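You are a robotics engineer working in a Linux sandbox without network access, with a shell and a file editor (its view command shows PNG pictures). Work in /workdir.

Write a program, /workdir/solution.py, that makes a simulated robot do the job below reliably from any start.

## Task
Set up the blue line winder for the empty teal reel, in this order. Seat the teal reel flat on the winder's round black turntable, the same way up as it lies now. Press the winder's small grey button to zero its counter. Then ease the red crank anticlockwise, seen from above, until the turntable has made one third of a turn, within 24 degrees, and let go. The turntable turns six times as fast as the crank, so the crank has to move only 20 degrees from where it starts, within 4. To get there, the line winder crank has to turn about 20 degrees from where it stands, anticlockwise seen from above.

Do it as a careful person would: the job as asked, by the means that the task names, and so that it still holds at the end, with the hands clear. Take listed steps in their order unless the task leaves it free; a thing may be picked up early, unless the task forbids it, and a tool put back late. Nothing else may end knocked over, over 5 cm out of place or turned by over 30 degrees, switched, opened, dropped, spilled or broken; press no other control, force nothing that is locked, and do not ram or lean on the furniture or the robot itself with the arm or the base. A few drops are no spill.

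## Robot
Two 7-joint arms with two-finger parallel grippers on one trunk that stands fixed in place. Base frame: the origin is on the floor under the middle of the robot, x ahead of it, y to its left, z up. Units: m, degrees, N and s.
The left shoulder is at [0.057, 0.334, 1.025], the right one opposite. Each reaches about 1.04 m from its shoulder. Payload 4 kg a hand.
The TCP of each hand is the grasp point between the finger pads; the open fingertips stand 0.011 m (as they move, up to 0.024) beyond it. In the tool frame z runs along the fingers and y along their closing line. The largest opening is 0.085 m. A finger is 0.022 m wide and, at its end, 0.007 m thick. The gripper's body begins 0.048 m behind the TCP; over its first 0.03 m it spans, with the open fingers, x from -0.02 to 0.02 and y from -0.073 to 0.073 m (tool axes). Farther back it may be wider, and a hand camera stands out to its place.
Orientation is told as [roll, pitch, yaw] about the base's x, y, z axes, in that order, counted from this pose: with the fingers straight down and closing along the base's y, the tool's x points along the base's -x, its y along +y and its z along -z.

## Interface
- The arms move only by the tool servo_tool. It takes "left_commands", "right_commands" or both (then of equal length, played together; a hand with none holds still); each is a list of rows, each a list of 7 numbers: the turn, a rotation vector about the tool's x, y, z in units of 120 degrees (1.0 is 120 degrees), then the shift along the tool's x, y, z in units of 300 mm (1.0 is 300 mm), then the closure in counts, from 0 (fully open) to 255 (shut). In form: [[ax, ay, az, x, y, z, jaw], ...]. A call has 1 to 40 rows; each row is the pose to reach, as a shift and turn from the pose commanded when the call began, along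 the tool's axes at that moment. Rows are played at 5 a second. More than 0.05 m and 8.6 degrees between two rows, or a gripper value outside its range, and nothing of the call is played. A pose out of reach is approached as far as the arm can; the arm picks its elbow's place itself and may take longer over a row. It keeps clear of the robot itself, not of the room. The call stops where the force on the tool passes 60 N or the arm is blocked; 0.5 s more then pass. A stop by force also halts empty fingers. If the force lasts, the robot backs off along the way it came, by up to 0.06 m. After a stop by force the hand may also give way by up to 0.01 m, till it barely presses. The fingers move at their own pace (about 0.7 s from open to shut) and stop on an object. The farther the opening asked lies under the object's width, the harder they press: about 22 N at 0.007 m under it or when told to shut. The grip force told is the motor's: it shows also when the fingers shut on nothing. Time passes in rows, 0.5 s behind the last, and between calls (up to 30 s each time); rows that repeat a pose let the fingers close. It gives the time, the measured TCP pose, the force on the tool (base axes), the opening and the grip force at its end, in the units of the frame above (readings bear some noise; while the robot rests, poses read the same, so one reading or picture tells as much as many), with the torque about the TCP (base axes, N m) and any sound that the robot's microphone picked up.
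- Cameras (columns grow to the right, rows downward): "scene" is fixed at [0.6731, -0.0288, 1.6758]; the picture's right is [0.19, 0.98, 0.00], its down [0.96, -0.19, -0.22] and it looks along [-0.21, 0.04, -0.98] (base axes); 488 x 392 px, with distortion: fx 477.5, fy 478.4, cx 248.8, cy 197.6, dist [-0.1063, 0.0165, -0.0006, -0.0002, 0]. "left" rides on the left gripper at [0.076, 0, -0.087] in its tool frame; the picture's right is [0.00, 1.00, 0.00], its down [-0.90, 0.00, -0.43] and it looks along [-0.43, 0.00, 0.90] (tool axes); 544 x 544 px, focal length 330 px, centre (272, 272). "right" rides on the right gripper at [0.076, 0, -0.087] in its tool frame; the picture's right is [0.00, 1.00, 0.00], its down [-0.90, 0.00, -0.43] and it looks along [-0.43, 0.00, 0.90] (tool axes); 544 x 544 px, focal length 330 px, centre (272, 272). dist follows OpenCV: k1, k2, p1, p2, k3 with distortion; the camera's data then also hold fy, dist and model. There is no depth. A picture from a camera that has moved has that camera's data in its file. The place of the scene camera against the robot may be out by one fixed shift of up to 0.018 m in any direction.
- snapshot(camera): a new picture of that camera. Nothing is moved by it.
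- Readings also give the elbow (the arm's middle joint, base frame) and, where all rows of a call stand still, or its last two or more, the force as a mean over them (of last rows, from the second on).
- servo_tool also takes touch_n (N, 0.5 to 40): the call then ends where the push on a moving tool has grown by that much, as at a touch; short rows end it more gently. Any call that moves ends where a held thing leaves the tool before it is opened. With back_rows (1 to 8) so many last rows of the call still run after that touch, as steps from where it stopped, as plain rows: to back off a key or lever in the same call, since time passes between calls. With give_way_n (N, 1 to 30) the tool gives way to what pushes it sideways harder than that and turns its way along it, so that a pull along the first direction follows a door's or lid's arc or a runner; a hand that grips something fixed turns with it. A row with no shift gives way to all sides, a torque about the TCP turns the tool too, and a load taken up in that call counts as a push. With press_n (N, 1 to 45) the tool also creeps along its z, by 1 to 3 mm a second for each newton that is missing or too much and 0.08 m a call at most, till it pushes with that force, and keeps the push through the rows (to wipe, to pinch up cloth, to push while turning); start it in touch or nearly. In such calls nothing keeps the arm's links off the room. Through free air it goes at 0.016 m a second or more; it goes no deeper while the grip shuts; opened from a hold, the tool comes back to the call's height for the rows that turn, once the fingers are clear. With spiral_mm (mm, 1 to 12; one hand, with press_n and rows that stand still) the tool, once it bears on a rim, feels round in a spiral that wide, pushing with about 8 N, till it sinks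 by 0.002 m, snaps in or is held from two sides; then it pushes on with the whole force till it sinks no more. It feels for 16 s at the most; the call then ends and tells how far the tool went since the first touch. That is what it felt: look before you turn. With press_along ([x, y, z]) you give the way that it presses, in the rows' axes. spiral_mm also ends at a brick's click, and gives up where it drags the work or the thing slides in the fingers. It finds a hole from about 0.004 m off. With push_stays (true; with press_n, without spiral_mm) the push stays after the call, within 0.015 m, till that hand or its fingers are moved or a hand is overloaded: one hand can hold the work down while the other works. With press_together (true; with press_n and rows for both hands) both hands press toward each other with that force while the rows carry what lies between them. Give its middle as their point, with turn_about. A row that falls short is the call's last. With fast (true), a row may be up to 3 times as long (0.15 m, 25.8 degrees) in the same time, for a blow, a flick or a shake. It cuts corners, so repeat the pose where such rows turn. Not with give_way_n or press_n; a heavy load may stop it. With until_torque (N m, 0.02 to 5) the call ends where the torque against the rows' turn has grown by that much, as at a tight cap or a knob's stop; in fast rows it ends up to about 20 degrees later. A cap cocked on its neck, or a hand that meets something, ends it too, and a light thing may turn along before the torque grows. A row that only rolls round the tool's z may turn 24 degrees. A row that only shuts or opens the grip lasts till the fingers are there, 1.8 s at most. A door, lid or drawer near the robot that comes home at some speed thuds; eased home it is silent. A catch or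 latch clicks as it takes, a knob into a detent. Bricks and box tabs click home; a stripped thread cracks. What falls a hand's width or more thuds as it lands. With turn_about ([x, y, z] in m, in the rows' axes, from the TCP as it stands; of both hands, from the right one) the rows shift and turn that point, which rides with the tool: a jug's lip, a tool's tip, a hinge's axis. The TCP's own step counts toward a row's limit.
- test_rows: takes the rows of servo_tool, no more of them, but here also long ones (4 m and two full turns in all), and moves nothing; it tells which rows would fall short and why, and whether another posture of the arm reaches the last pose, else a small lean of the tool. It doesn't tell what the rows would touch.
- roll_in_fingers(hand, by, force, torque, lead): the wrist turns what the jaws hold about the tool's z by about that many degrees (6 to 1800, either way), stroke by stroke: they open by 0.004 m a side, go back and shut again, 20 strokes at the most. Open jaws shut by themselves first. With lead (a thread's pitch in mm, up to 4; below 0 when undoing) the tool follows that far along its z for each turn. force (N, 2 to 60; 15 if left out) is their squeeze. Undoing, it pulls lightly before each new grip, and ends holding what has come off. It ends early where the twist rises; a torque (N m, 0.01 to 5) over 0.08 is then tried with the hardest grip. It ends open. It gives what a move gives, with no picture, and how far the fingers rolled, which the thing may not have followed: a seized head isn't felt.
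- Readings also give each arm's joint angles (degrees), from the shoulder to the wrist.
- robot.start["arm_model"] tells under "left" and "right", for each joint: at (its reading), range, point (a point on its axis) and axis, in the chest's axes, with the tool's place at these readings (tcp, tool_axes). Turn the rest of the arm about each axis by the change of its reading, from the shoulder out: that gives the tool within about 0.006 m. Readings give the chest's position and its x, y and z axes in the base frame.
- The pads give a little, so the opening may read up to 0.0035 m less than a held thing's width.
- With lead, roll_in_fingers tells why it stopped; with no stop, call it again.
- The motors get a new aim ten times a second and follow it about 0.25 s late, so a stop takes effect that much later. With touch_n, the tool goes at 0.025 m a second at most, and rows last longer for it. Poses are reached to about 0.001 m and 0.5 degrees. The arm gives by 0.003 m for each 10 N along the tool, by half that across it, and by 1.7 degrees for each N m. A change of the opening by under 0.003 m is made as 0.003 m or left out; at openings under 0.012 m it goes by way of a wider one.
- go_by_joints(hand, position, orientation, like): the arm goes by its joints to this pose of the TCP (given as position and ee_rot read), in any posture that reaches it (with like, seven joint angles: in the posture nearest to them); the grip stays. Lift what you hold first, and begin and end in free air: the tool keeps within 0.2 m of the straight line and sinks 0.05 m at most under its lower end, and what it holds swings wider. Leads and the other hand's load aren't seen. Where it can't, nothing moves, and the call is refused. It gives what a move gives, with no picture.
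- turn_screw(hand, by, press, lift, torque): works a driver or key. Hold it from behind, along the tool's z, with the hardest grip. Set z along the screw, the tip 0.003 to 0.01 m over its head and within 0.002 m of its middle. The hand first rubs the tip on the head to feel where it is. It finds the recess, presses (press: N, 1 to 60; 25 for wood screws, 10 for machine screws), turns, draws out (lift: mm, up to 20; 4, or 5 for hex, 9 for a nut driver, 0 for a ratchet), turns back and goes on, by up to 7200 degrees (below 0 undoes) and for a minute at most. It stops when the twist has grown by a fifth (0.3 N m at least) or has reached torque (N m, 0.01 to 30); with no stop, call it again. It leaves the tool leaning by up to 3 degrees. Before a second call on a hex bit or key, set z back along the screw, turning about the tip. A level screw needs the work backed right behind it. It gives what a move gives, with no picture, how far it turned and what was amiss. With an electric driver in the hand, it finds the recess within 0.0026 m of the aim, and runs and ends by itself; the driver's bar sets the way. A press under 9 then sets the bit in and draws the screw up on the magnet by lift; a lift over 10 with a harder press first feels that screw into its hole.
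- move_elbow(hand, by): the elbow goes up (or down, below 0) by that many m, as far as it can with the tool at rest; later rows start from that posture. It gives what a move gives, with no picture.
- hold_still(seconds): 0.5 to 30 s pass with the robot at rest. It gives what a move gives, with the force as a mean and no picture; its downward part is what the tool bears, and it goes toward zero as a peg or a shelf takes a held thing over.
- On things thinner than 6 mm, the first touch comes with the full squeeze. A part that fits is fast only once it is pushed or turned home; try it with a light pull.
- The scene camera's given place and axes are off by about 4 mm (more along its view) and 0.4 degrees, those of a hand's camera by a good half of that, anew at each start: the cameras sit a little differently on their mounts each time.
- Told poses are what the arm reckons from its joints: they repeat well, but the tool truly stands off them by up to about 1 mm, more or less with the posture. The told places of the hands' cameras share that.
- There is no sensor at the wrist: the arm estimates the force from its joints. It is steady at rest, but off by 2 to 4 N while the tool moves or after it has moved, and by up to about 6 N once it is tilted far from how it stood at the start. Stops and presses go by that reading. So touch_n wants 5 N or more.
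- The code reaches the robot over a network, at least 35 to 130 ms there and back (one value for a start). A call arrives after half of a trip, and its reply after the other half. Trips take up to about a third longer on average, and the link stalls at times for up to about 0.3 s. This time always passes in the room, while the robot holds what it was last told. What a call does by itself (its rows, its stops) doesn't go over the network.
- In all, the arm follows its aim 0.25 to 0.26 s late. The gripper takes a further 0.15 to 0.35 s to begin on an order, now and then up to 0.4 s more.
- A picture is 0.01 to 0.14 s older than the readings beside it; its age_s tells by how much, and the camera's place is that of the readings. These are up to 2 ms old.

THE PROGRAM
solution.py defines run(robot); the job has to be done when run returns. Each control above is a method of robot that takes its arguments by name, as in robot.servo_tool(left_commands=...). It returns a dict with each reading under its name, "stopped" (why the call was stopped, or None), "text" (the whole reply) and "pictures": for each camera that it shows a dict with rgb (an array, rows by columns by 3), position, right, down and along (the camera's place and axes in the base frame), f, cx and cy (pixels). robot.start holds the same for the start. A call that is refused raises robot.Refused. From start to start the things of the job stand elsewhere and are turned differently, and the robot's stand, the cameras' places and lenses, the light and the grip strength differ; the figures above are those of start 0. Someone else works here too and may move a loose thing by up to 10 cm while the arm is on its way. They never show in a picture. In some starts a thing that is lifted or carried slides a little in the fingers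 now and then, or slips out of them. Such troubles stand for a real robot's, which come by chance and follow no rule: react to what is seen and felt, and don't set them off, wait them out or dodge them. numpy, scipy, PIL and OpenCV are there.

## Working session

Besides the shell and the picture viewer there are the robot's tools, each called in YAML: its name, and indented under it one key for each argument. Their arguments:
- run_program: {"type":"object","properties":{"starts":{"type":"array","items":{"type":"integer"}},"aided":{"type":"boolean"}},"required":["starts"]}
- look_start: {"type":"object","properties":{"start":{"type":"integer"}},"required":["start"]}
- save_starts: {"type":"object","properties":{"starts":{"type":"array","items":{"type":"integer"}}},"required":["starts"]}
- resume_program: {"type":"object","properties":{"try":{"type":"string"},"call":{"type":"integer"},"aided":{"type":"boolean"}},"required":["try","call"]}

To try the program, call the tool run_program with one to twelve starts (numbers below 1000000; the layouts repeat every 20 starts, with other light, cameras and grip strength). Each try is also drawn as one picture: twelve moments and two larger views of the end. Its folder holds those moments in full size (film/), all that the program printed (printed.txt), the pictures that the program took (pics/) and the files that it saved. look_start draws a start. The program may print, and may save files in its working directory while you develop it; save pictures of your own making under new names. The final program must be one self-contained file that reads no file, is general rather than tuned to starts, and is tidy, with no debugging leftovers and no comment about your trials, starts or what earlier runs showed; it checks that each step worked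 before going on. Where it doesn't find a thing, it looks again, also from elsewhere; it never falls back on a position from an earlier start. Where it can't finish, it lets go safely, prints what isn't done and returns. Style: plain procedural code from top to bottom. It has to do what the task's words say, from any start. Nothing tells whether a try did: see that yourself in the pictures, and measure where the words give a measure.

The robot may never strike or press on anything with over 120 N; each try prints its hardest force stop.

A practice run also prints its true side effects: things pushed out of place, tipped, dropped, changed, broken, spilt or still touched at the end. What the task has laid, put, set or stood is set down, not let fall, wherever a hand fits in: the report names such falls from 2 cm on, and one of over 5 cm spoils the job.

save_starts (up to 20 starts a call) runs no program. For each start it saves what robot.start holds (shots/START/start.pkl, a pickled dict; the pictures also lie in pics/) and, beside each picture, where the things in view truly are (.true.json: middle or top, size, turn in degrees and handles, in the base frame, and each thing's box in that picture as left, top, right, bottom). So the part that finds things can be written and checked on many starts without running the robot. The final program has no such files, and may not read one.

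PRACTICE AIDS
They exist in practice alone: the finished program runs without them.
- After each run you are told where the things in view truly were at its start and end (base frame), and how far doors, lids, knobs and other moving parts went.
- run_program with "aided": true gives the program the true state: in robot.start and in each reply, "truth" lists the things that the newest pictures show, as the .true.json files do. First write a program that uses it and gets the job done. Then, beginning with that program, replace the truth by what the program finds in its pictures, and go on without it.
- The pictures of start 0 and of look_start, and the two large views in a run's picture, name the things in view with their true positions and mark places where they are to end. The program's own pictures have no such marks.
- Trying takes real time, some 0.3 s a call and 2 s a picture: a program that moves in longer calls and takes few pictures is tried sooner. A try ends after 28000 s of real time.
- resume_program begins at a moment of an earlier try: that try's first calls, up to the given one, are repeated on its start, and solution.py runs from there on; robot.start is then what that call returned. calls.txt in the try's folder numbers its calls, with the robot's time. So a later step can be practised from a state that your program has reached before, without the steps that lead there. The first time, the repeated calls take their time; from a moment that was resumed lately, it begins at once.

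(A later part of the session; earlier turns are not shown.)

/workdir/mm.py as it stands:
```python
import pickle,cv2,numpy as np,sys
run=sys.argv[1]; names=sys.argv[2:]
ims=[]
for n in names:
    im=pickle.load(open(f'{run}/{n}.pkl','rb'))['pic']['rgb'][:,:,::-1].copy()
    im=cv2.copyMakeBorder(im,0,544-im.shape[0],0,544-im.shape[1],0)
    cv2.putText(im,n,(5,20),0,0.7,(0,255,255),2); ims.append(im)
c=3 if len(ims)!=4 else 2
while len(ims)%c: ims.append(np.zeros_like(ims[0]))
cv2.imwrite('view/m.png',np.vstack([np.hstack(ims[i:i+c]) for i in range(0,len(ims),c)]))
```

run_program:
  starts: [10]
  aided: true

```text
start 10: the program ran to its end; ended at 76 s after 72 calls; force stops 0; side effects: none; picture: runs/004_start10/film.png
truly, at the start (base frame, m): fly reel middle [0.578, 0.07, 0.783], turned -90.0 degrees; winder cradle top [0.72, 0.13, 0.794], turned -90.0 degrees; line winder zero button middle [0.665, -0.03, 0.792], slid to -0.0 (shut 0.0, open 0.003); line winder crank middle [0.709, -0.01, 0.854], turned to 0.0 degrees (shut 0.0, open 360.0); dubbing pick middle [0.544, 0.17, 0.764], turned -95.0 degrees; resin head fly middle [0.624, 0.268, 0.775], turned -90.0 degrees; line wax tin middle [0.45, -0.1, 0.77], turned -90.0 degrees; wax applicator middle [0.34, -0.09, 0.78], turned -90.0 degrees; whip finisher middle [0.553, 0.317, 0.764], turned -86.0 degrees; resin head fly middle [0.652, 0.268, 0.775], turned -90.0 degrees; cork pad middle [0.64, 0.27, 0.766], turned -90.0 degrees; fly reel middle [0.578, -0.06, 0.783], turned -90.0 degrees; line winder cradle middle [0.72, 0.13, 0.794], turned to 0.0 degrees (shut 0.0, open 360.0); line winder supply spool middle [0.78, 0.08, 0.854], turned to 0.0 degrees (shut 0.0, open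 360.0); ultraviolet torch switch middle [0.645, 0.418, 0.792], turned to -18.0 degrees (shut -18.0, open 18.0); bead head hook middle [0.532, 0.465, 0.762], turned -180.0 degrees
truly, at the end (base frame, m): fly reel middle [0.719, 0.132, 0.817], turned 23.0 degrees; winder cradle top [0.72, 0.13, 0.794], turned 23.0 degrees; line winder zero button middle [0.665, -0.03, 0.792], slid to -0.0 (shut 0.0, open 0.003); line winder crank middle [0.71, -0.02, 0.854], turned to 18.9 degrees (shut 0.0, open 360.0); line winder supply spool middle [0.78, 0.08, 0.854], turned to 150.8 degrees (shut 0.0, open 360.0); fly reel middle [0.578, -0.06, 0.783], turned -90.0 degrees; line winder cradle middle [0.72, 0.13, 0.794], turned to 113.1 degrees (shut 0.0, open 360.0); whip finisher middle [0.553, 0.317, 0.764], turned -86.0 degrees; tippet spool middle [0.95, -0.07, 0.815], turned -106.0 degrees; tippet spool middle [0.95, -0.07, 0.805], turned -98.0 degrees; tippet spool middle [0.95, -0.07, 0.795], turned -80.0 degrees; resin head fly middle [0.624, 0.268, 0.775], turned -90.0 degrees; tippet spool middle [0.95, -0.07, 0.785], turned -74.0 degrees; dubbing pick middle [0.544, 0.17, 0.764], turned -95.0 degrees; tippet spool middle [0.95, -0.07, 0.775], turned -101.0 degrees; resin head fly middle [0.652, 0.268, 0.775], turned -90.0 degrees
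truly, parts that move: line winder zero button slides from 0 (shut) to 3 (open) mm: -0 at the start, -0 to 3 on the way, -0 at the end; line winder crank turns from 0 (shut) to 360 (open) degrees: 0 at the start, -0.2 to 18.9 on the way, 18.9 at the end; line winder cradle turns from 0 (shut) to 360 (open) degrees: 0 at the start, -1 to 113.1 on the way, 113.1 at the end; line winder supply spool turns from 0 (shut) to 360 (open) degrees: 0 at the start, -1.3 to 150.8 on the way, 150.8 at the end; ultraviolet torch switch turns from -18 (shut) to 18 (open) degrees: -18 at the start, -18 to -18 on the way, -18 at the end
'now': 150.2}
     {'name': 'fly reel', 'centre': [0.578, -0.06, 0.783], 'yaw': -90.0, 'tilt': 0, 'foot_top_z': [0.76, 0.806]}
     {'name': 'line winder cradle', 'centre': [0.72, 0.13, 0.794], 'now': 112.6}
t=73.4 [ 0.6871 -0.029   0.8803] right [0.6878, -0.0295, 0.8806] [-0.1, 30.1, -159.8] F [0.8, 0.7, -1.0] T [0.15, 0.15, -0.09] w 0.0402 0.0 q [50.0, 48.1, 42.0, 84.1, -52.4, 33.8, 31.9] stop None []
     {'name': 'fly reel', 'centre': [0.719, 0.132, 0.817], 'yaw': 23.0, 'tilt': 0, 'foot_top_z': [0.794, 0.84]}
     {'name': 'winder cradle', 'top': [0.72, 0.13, 0.794], 'yaw': 23.0}
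     {'name': 'line winder zero button', 'centre': [0.665, -0.03, 0.792], 'now': -0.0}
     {'name': 'line winder crank', 'centre': [0.71, -0.02, 0.854], 'now': 18.9}
     {'name': 'line winder supply spool', 'centre': [0.78, 0.08, 0.854], 'now': 150.8}
     {'name': 'fly reel', 'centre': [0.578, -0.06, 0.783], 'yaw': -90.0, 'tilt': 0, 'foot_top_z': [0.76, 0.806]}
     {'name': 'line winder cradle', 'centre': [0.72, 0.13, 0.794], 'now': 113.1}
t=75.5 [ 0.6878 -0.0295  0.9406] right [0.6879, -0.0301, 0.9407] [-0.1, 30.1, -159.8] F [0.0, 0.4, 0.6] T [0.1, 0.14, -0.11] w 0.0402 0.1 q [52.4, 44.8, 47.8, 80.2, -48.1, 41.9, 27.2] stop None []
     {'name': 'fly reel', 'centre': [0.719, 0.132, 0.817], 'yaw': 23.0, 'tilt': 0, 'foot_top_z': [0.794, 0.84]}
     {'name': 'winder cradle', 'top': [0.72, 0.13, 0.794], 'yaw': 23.0}
     {'name': 'line winder zero button', 'centre': [0.665, -0.03, 0.792], 'now': -0.0}
     {'name': 'line winder crank', 'centre': [0.71, -0.02, 0.854], 'now': 18.9}
     {'name': 'line winder supply spool', 'centre': [0.78, 0.08, 0.854], 'now': 150.8}
     {'name': 'fly reel', 'centre': [0.578, -0.06, 0.783], 'yaw': -90.0, 'tilt': 0, 'foot_top_z': [0.76, 0.806]}
     {'name': 'line winder cradle', 'centre': [0.72, 0.13, 0.794], 'now': 113.1}
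     {'name': 'fly reel', 'centre': [0.719, 0.132, 0.817], 'yaw': 23.0, 'tilt': 0, 'foot_top_z': [0.794, 0.84]}
     {'name': 'winder cradle', 'top': [0.72, 0.13, 0.794], 'yaw': 23.0}
     {'name': 'line winder zero button', 'centre': [0.665, -0.03, 0.792], 'now': -0.0}
     {'name': 'line winder crank', 'centre': [0.71, -0.02, 0.854], 'now': 18.9}
     {'name': 'line winder supply spool', 'centre': [0.78, 0.08, 0.854], 'now': 150.8}
     {'name': 'fly reel', 'centre': [0.578, -0.06, 0.783], 'yaw': -90.0, 'tilt': 0, 'foot_top_z': [0.76, 0.806]}
     {'name': 'line winder cradle', 'centre': [0.72, 0.13, 0.794], 'now': 113.1}
```

```bash
cd /workdir; cat > lg.py <<'E'
import sys,re
prev={}
for l in open(sys.argv[1]+'/printed.txt'):
    l=l.rstrip()
    if l.startswith('     {'):
        d=eval(l); 
        if d['name'] in('winder cradle','line winder supply spool'): continue
        if d['name']=='fly reel' and abs(d['centre'][1]-float(sys.argv[2]))<0.002: continue
        if prev.get(d['name'])!=d: print('      ',*d.values())
        prev[d['name']]=d
    else: print(re.sub(r" q \[.*?\]",'',re.sub(r"\[[ \d.-]+\] (left|right)",'',l)).replace('stop None []',''))
E
python3 lg.py runs/004_start10 -0.06; python3 mm.py runs/004_start10 pre at lift hover down after b_pre c_pre c_20
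```

```text
t=3.1 flip left [0.4359, 0.1452, 1.0692] [0.1, 0.2, -179.9] F [0.0, -0.1, -0.9] T [0.03, 0.13, 0.05] w 0.085 0.1 
t=5.3  [0.5695, 0.0401, 0.8828] [0.0, 29.8, -179.9] F [-1.4, 1.1, -0.3] T [0.06, -0.24, 0.01] w 0.0257 0.1 
t=6.6  [0.5716, 0.0389, 0.838] [0.0, 29.9, -180.0] F [-1.0, -0.1, -1.9] T [0.21, -0.19, 0.15] w 0.0257 0.0 
       fly reel [0.578, 0.07, 0.783] -90.0 0 [0.76, 0.806]
       line winder zero button [0.665, -0.03, 0.792] -0.0
       line winder crank [0.709, -0.01, 0.854] 0.0
       line winder cradle [0.72, 0.13, 0.794] 0.0
t=7.8  [0.5709, 0.0387, 0.8219] [0.0, 29.9, -180.0] F [-1.7, 0.4, -0.1] T [0.02, -0.2, 0.14] w 0.0257 0.1 
t=9.8  [0.5712, 0.0392, 0.8142] [0.0, 29.8, -180.0] F [-0.8, 0.0, 0.3] T [0.17, -0.04, 0.15] w 0.0257 0.0 stop stopped in row 7 (left hand): the force on the tool changed by as much as was asked; the commanded pose now lies on the row's line, as far along as the tool got ["stopped in row 7 (left hand): the force on the tool changed by as much as was asked; the commanded pose now lies on the row's line, as far along as the tool got"]
tip [0.57358196 0.0392     0.78790692]
t=10.8  [0.5711, 0.0389, 0.8163] [0.1, 29.9, -180.0] F [-0.5, 0.0, -0.7] T [0.19, -0.1, 0.04] w 0.0257 0.1 
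t=12.8  [0.5709, 0.0389, 0.8161] [-0.5, 30.1, 179.8] F [-0.4, 1.5, -0.4] T [0.02, -0.12, -0.1] w 0.009 38.1 
t=14.7  [0.5711, 0.0389, 0.8661] [-0.4, 30.1, 179.8] F [-0.8, 1.3, -2.9] T [-0.08, -0.1, -0.01] w 0.009 37.5 
       fly reel [0.578, 0.07, 0.833] -90.0 0 [0.81, 0.856]
t=16.5  left [0.5711, 0.0391, 0.8659] [-0.4, 30.1, 179.8] F [-0.8, 1.2, -2.7] T [-0.06, -0.08, -0.01] w 0.009 38.3 
t=19.7  [0.7156, 0.0983, 0.8657] [0.4, 30.0, 179.8] F [-2.2, -1.2, -2.0] T [0.32, -0.3, 0.17] w 0.009 38.0 
       fly reel [0.723, 0.129, 0.832] -90.0 1 [0.809, 0.856]
t=22.8  [0.7168, 0.0988, 0.8507] [-0.1, 30.3, -179.9] F [-1.7, 0.3, -1.2] T [-0.02, -0.33, 0.21] w 0.009 37.9 stop stopped in row 11 (left hand): the force on the tool changed by as much as was asked; the commanded pose now lies on the row's line, as far along as the tool got ["stopped in row 11 (left hand): the force on the tool changed by as much as was asked; the commanded pose now lies on the row's line, as far along as the tool got"]
rel [ 9.e-04 -1.e-04  6.e-04]
       fly reel [0.724, 0.13, 0.818] -90.0 0 [0.794, 0.841]
       line winder crank [0.709, -0.01, 0.854] 0.1
       line winder cradle [0.72, 0.13, 0.794] 0.4
t=24.8  [0.7158, 0.0993, 0.8506] [-0.1, 30.3, -179.9] F [-1.8, -0.4, -1.2] T [0.12, -0.37, 0.22] w 0.0261 0.1 
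       fly reel [0.723, 0.13, 0.817] -90.0 0 [0.794, 0.84]
       line winder crank [0.709, -0.01, 0.854] 0.0
       line winder cradle [0.72, 0.13, 0.794] 0.1
t=26.5  [0.7158, 0.0988, 0.9006] [-0.1, 30.3, -179.9] F [-0.8, -0.6, -1.1] T [0.23, -0.04, 0.05] w 0.0261 0.0 
t=27.9  [0.7158, 0.0994, 0.9504] [-0.1, 30.3, -180.0] F [-0.4, 0.4, -0.4] T [0.15, -0.04, 0.07] w 0.0261 0.2 
t=30.9  [0.5009, 0.2987, 1.0513] [-0.2, 30.0, 180.0] F [-0.9, -0.1, -0.5] T [0.16, -0.2, 0.13] w 0.0261 0.2 
t=34.2 flip right [0.43, -0.1619, 1.1337] [0.0, -0.1, 179.8] F [1.0, -1.4, -1.0] T [0.26, 0.19, -0.09] w 0.085 0.2 
t=36.7  [0.6229, -0.0458, 0.9394] [0.2, 29.9, -159.7] F [2.1, -2.2, 0.0] T [0.57, 0.4, 0.34] w 0.0 30.9 
t=38.2  [0.6627, -0.0306, 0.8401] [-0.1, 30.0, -159.9] F [-1.1, -1.8, -1.3] T [0.29, -0.09, 0.23] w 0.0 30.3 
t=39.5  [0.6629, -0.0314, 0.8249] [-0.1, 30.1, -160.4] F [0.2, -0.3, 1.3] T [0.1, 0.19, 0.17] w 0.0 30.6 
t=40.7  [0.6626, -0.03, 0.8227] [-0.1, 30.1, -160.0] F [0.9, -1.7, 0.3] T [0.38, 0.22, 0.33] w 0.0 30.1 
tip [ 0.6649533  -0.02909889  0.79641978]
t=42.1  [0.6628, -0.0312, 0.8229] [-0.1, 30.1, -159.9] F [0.2, -1.4, -0.4] T [0.21, 0.22, 0.19] w 0.0 30.5 
tip [ 0.66515172 -0.03029479  0.79661978]
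t=43.5  [0.6626, -0.0305, 0.8212] [0.3, 29.7, -159.7] F [0.8, -0.7, 0.8] T [0.26, 0.26, 0.18] w 0.0 30.6 
tip [ 0.66483441 -0.02980745  0.79490308]
t=44.8  [0.6623, -0.0304, 0.8206] [-0.1, 30.1, -160.5] F [1.8, -0.1, 0.6] T [0.28, 0.42, 0.01] w 0.0 30.1 
tip [ 0.66466107 -0.02951946  0.79431978]
t=46.2  [0.663, -0.0315, 0.8193] [-0.1, 30.1, -160.0] F [0.2, -0.3, 0.2] T [0.29, 0.14, 0.06] w 0.0 28.1 
tip [ 0.6653533  -0.03059889  0.79301978]
       line winder zero button [0.665, -0.03, 0.791] 0.0004
t=47.5  [0.6633, -0.0308, 0.8187] [-0.1, 30.1, -159.9] F [-0.9, -2.1, 1.9] T [0.36, 0.15, 0.07] w 0.0 27.6 
tip [ 0.66565172 -0.02989479  0.79241978]
       line winder zero button [0.665, -0.03, 0.79] 0.001
t=48.9  [0.6628, -0.0302, 0.8171] [0.3, 29.8, -159.7] F [0.9, -1.7, 3.3] T [0.44, 0.22, 0.14] w 0.0 27.2 stop None ['heard: click']
tip [ 0.66507745 -0.02949153  0.7908072 ]
       line winder zero button [0.665, -0.03, 0.789] 0.0023
t=50.3  [0.662, -0.0308, 0.8168] [-0.1, 30.2, -159.9] F [1.6, 0.2, 3.7] T [0.27, 0.48, 0.26] w 0.0 28.0 
tip [ 0.66439479 -0.02987903  0.79052422]
       line winder zero button [0.665, -0.03, 0.789] 0.0029
t=51.6  [0.6623, -0.0312, 0.8164] [-0.1, 29.9, -160.3] F [0.4, -0.6, 5.9] T [0.24, 0.59, 0.21] w 0.0 27.9 
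tip [ 0.6645716  -0.03034216  0.79011114]
       line winder zero button [0.665, -0.03, 0.788] 0.003
t=53.0  [0.6623, -0.0312, 0.8163] [-0.1, 30.0, -160.3] F [-1.0, -1.2, 8.8] T [0.21, 0.62, 0.2] w 0.0 27.6 
tip [ 0.6646148  -0.03032669  0.79001542]
t=54.1  [0.6636, -0.0314, 0.8356] [0.4, 29.9, -159.5] F [0.1, 0.1, 0.3] T [0.15, 0.18, 0.04] w 0.0 31.2 
       line winder zero button [0.665, -0.03, 0.792] -0.0
t=55.9  [0.6229, -0.045, 0.9502] [-0.1, 30.0, -160.3] F [1.1, -0.3, 0.3] T [0.09, 0.29, 0.09] w 0.0 30.6 
t=57.6  [0.6843, -0.0094, 0.9258] [-0.2, 30.1, -180.0] F [-0.3, -1.7, -0.8] T [0.36, 0.08, 0.08] w 0.0402 0.1 
t=59.6  [0.6842, -0.0104, 0.8804] [0.4, 29.9, -179.7] F [-0.8, 0.0, 0.4] T [0.2, 0.16, -0.01] w 0.0402 0.1 
t=61.8  [0.6842, -0.0106, 0.8806] [0.4, 29.9, -179.8] F [-1.2, -0.8, 0.5] T [0.23, 0.18, 0.0] w 0.016 37.5 
       fly reel [0.723, 0.13, 0.817] -91.0 0 [0.794, 0.84]
       line winder crank [0.709, -0.01, 0.854] -0.2
       line winder cradle [0.72, 0.13, 0.794] -1.0
t=64.1  [0.6841, -0.0149, 0.8807] [0.0, 29.8, -175.0] F [1.0, -2.6, -0.7] T [0.14, 0.06, -0.12] w 0.016 37.8 
       fly reel [0.722, 0.131, 0.817] -64.0 0 [0.794, 0.84]
       line winder crank [0.709, -0.013, 0.854] 4.3
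       line winder cradle [0.72, 0.13, 0.794] 26.1
t=66.5  [0.6847, -0.0192, 0.8803] [0.1, 30.2, -170.3] F [2.6, -0.5, 0.6] T [-0.01, 0.33, -0.11] w 0.016 38.0 
       fly reel [0.721, 0.132, 0.817] -38.0 0 [0.794, 0.84]
       line winder crank [0.709, -0.015, 0.854] 8.6
       line winder cradle [0.72, 0.13, 0.794] 51.8
t=68.8  [0.6858, -0.0242, 0.8801] [0.0, 30.0, -164.9] F [-2.2, -1.3, -0.3] T [0.24, 0.06, 0.02] w 0.016 37.8 
       fly reel [0.72, 0.133, 0.817] -7.0 0 [0.794, 0.84]
       line winder crank [0.71, -0.018, 0.854] 13.9
       line winder cradle [0.72, 0.13, 0.794] 83.3
t=71.2  [0.6871, -0.029, 0.8803] [-0.1, 30.1, -159.8] F [-1.3, 0.4, -0.7] T [-0.14, 0.03, -0.07] w 0.016 37.3 
       fly reel [0.719, 0.132, 0.817] 23.0 0 [0.794, 0.84]
       line winder crank [0.71, -0.02, 0.854] 18.8
       line winder cradle [0.72, 0.13, 0.794] 112.6
t=73.4  [0.6878, -0.0295, 0.8806] [-0.1, 30.1, -159.8] F [0.8, 0.7, -1.0] T [0.15, 0.15, -0.09] w 0.0402 0.0 
       line winder crank [0.71, -0.02, 0.854] 18.9
       line winder cradle [0.72, 0.13, 0.794] 113.1
t=75.5  [0.6879, -0.0301, 0.9407] [-0.1, 30.1, -159.8] F [0.0, 0.4, 0.6] T [0.1, 0.14, -0.11] w 0.0402 0.1 
```

View /workdir/view/m.png

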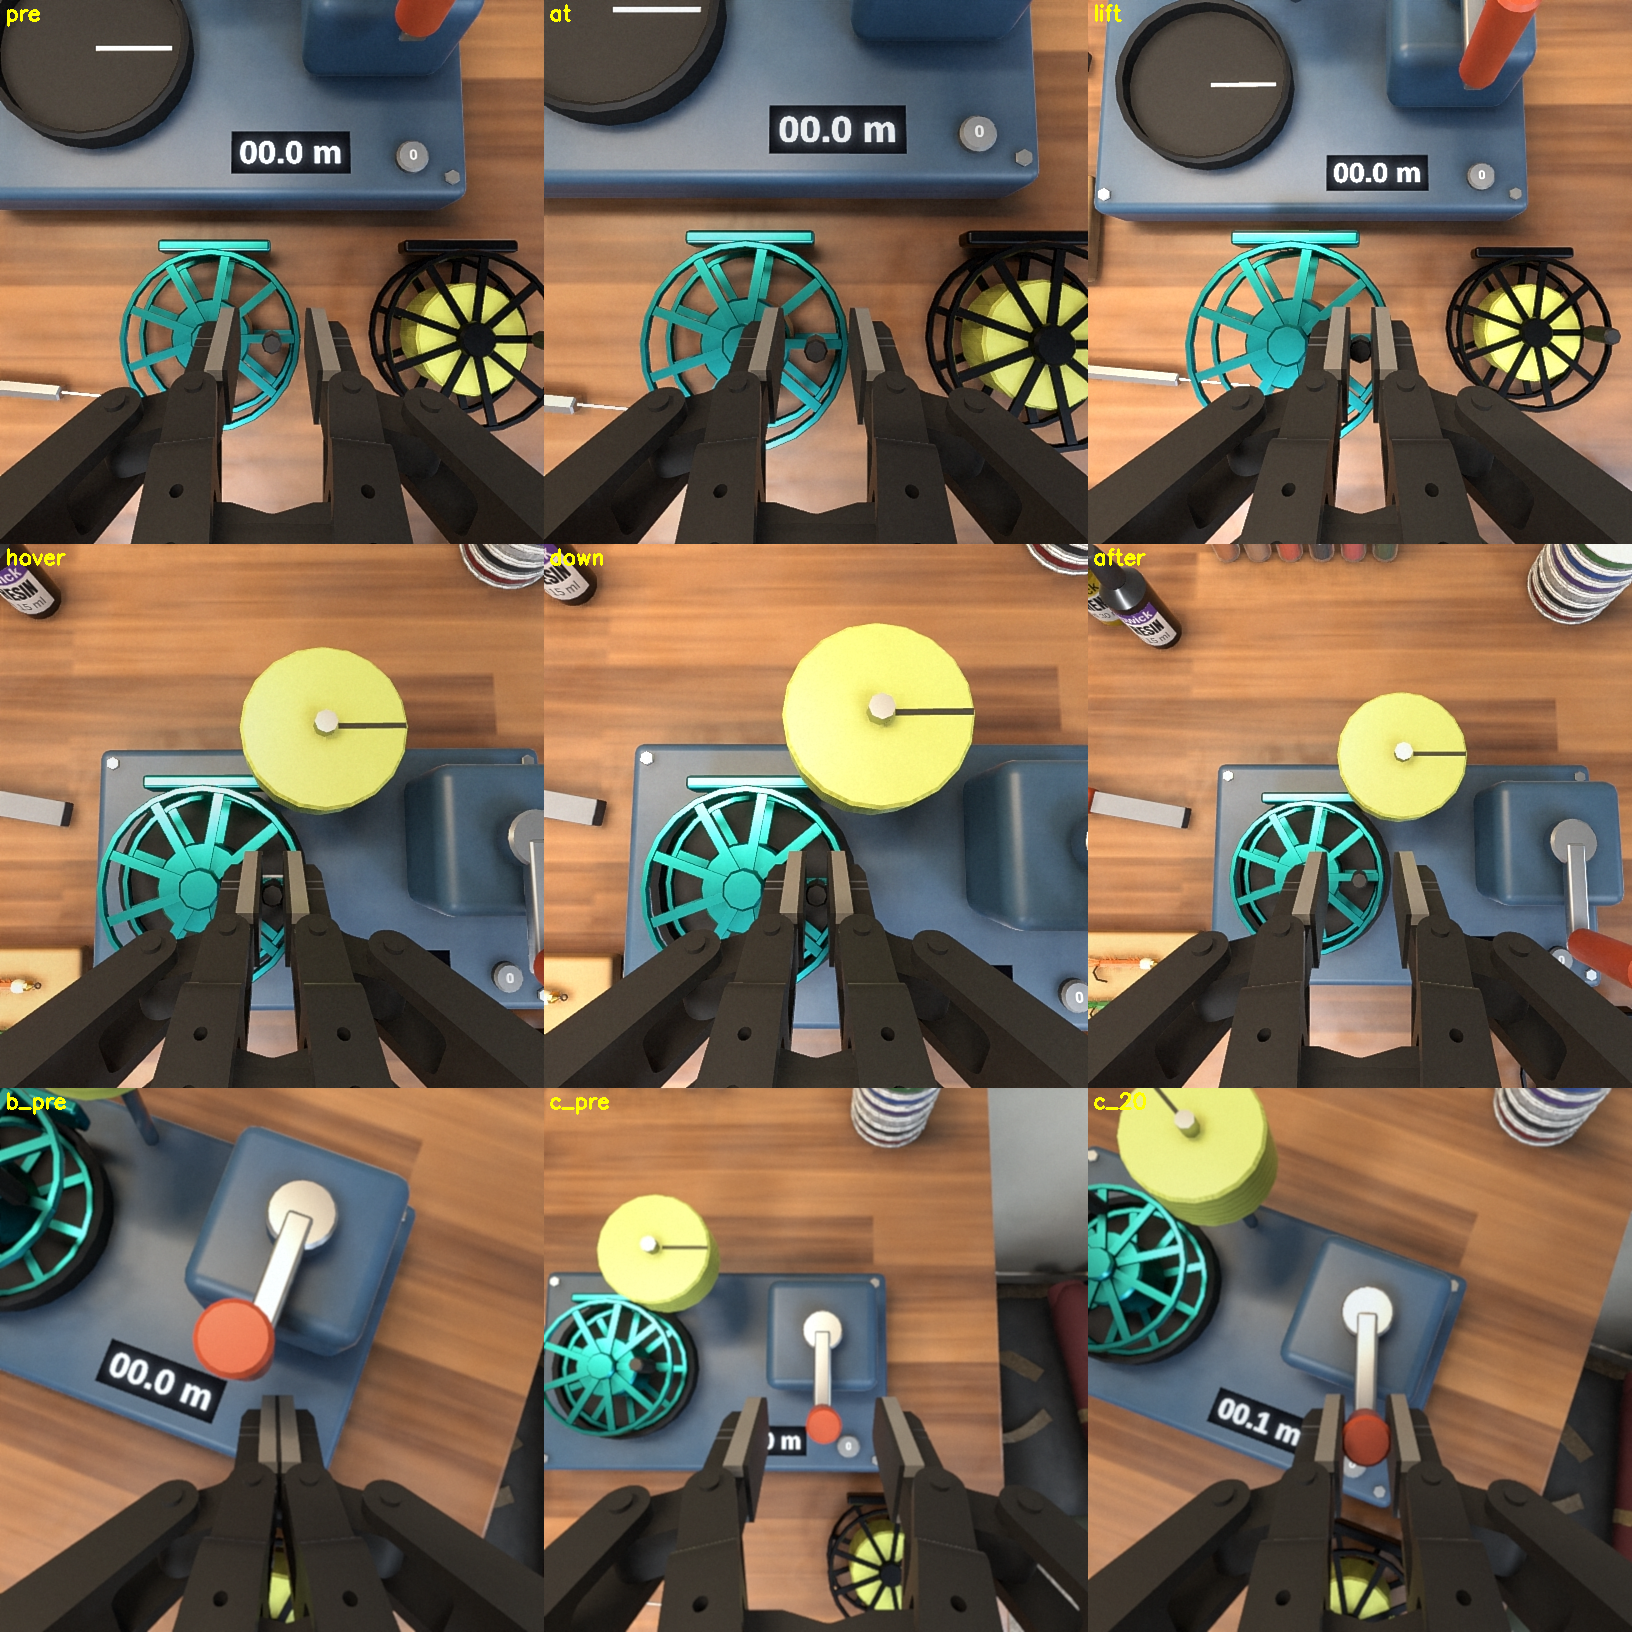

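save_starts:
  starts: [100,101,102,103,104,105,106,107,108,109,110,111,112,113,114,115,116,117,118,119]

```text
shots/100: start.pkl, pics/000_scene.true.json, pics/000_right.true.json, pics/000_left.true.json
shots/101: start.pkl, pics/000_scene.true.json, pics/000_right.true.json, pics/000_left.true.json
shots/102: start.pkl, pics/000_scene.true.json, pics/000_right.true.json, pics/000_left.true.json
shots/103: start.pkl, pics/000_scene.true.json, pics/000_right.true.json, pics/000_left.true.json
shots/104: start.pkl, pics/000_scene.true.json, pics/000_right.true.json, pics/000_left.true.json
shots/105: start.pkl, pics/000_scene.true.json, pics/000_right.true.json, pics/000_left.true.json
shots/106: start.pkl, pics/000_scene.true.json, pics/000_right.true.json, pics/000_left.true.json
shots/107: start.pkl, pics/000_scene.true.json, pics/000_right.true.json, pics/000_left.true.json
shots/108: start.pkl, pics/000_scene.true.json, pics/000_right.true.json, pics/000_left.true.json
shots/109: start.pkl, pics/000_scene.true.json, pics/000_right.true.json, pics/000_left.true.json
shots/110: start.pkl, pics/000_scene.true.json, pics/000_right.true.json, pics/000_left.true.json
shots/111: start.pkl, pics/000_scene.true.json, pics/000_right.true.json, pics/000_left.true.json
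shots/112: start.pkl, pics/000_scene.true.json, pics/000_right.true.json, pics/000_left.true.json
shots/113: start.pkl, pics/000_scene.true.json, pics/000_right.true.json, pics/000_left.true.json
shots/114: start.pkl, pics/000_scene.true.json, pics/000_right.true.json, pics/000_left.true.json
shots/115: start.pkl, pics/000_scene.true.json, pics/000_right.true.json, pics/000_left.true.json
shots/116: start.pkl, pics/000_scene.true.json, pics/000_right.true.json, pics/000_left.true.json
shots/117: start.pkl, pics/000_scene.true.json, pics/000_right.true.json, pics/000_left.true.json
shots/118: start.pkl, pics/000_scene.true.json, pics/000_right.true.json, pics/000_left.true.json
shots/119: start.pkl, pics/000_scene.true.json, pics/000_right.true.json, pics/000_left.true.json
```

save_starts:
  starts: [220,221,222,223,224,225,226,227,228,229,230,231,232,233,234,235,236,237,238,239]

```text
shots/220: start.pkl, pics/000_scene.true.json, pics/000_right.true.json, pics/000_left.true.json
shots/221: start.pkl, pics/000_scene.true.json, pics/000_right.true.json, pics/000_left.true.json
shots/222: start.pkl, pics/000_scene.true.json, pics/000_right.true.json, pics/000_left.true.json
shots/223: start.pkl, pics/000_scene.true.json, pics/000_right.true.json, pics/000_left.true.json
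shots/224: start.pkl, pics/000_scene.true.json, pics/000_right.true.json, pics/000_left.true.json
shots/225: start.pkl, pics/000_scene.true.json, pics/000_right.true.json, pics/000_left.true.json
shots/226: start.pkl, pics/000_scene.true.json, pics/000_right.true.json, pics/000_left.true.json
shots/227: start.pkl, pics/000_scene.true.json, pics/000_right.true.json, pics/000_left.true.json
shots/228: start.pkl, pics/000_scene.true.json, pics/000_right.true.json, pics/000_left.true.json
shots/229: start.pkl, pics/000_scene.true.json, pics/000_right.true.json, pics/000_left.true.json
shots/230: start.pkl, pics/000_scene.true.json, pics/000_right.true.json, pics/000_left.true.json
shots/231: start.pkl, pics/000_scene.true.json, pics/000_right.true.json, pics/000_left.true.json
shots/232: start.pkl, pics/000_scene.true.json, pics/000_right.true.json, pics/000_left.true.json
shots/233: start.pkl, pics/000_scene.true.json, pics/000_right.true.json, pics/000_left.true.json
shots/234: start.pkl, pics/000_scene.true.json, pics/000_right.true.json, pics/000_left.true.json
shots/235: start.pkl, pics/000_scene.true.json, pics/000_right.true.json, pics/000_left.true.json
shots/236: start.pkl, pics/000_scene.true.json, pics/000_right.true.json, pics/000_left.true.json
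shots/237: start.pkl, pics/000_scene.true.json, pics/000_right.true.json, pics/000_left.true.json
shots/238: start.pkl, pics/000_scene.true.json, pics/000_right.true.json, pics/000_left.true.json
shots/239: start.pkl, pics/000_scene.true.json, pics/000_right.true.json, pics/000_left.true.json
```

```bash
cd /workdir; cat > common.py <<'E'
import pickle,json,glob,os,numpy as np,cv2
STARTS=sorted(int(s) for s in os.listdir('shots'))
def load(s):
    d=pickle.load(open(f'shots/{s}/start.pkl','rb'))
    th=[t for c in['scene','left','right'] for t in json.load(open(f'shots/{s}/pics/000_{c}.true.json'))['things']]
    tt=[t for t in th if t['name']=='winder cradle'][0]
    reel=max([t for t in th if t['name']=='fly reel'],key=lambda t:t['centre'][1])
    return d,tt,reel
def proj(P,p):
    A=np.array([p['right'],p['down'],p['along']]).T
    q=(np.array(P)-p['position'])@A; u=q[...,:2]/q[...,2:]
    if 'dist' in p:
        r2=(u**2).sum(-1,keepdims=True); u=u*(1+p['dist'][0]*r2+p['dist'][1]*r2**2)
    return u*[p['f'],p.get('fy',p['f'])]+[p['cx']-.5,p['cy']-.5]
E
cat > t1.py <<'E'
from common import *
ims=[];lay={}
for s in STARTS:
    d,tt,reel=load(s); p=d['pictures']['scene']
    lay.setdefault((tuple(tt['top']),tt['yaw'],tuple(reel['centre']),reel['yaw']),[]).append(s)
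    c=proj(np.array(tt['top'])+[-0.04,-0.07,0],p)
    im=cv2.getRectSubPix(p['rgb'],(190,190),tuple(map(float,c)))[:,:,::-1].copy()
    cv2.putText(im,str(s),(3,14),0,0.5,(0,255,255),1); ims.append(im)
cv2.imwrite('view/m.png',np.vstack([np.hstack(ims[i*10:i*10+10]) for i in range(6)]))
for k,v in lay.items(): print(k,v)
E
python3 t1.py
```

```text
((0.72, 0.13, 0.794), -90.0, (0.595, 0.045, 0.783), -91.0) [0, 100, 220]
((0.82, 0.08, 0.794), -90.0, (0.678, 0.02, 0.783), -90.0) [1, 6, 11, 101, 106, 111, 221, 226, 231]
((0.77, 0.08, 0.794), -90.0, (0.628, 0.02, 0.783), -90.0) [2, 7, 12, 102, 107, 112, 222, 227, 232]
((0.77, 0.13, 0.794), -90.0, (0.628, 0.07, 0.783), -90.0) [3, 8, 13, 16, 103, 108, 113, 116, 223, 228, 233, 236]
((0.82, 0.13, 0.794), -90.0, (0.678, 0.07, 0.783), -90.0) [4, 9, 14, 17, 104, 109, 114, 117, 224, 229, 234, 237]
((0.72, 0.13, 0.794), -90.0, (0.578, 0.07, 0.783), -90.0) [5, 10, 15, 18, 19, 105, 110, 115, 118, 119, 225, 230, 235, 238, 239]
```

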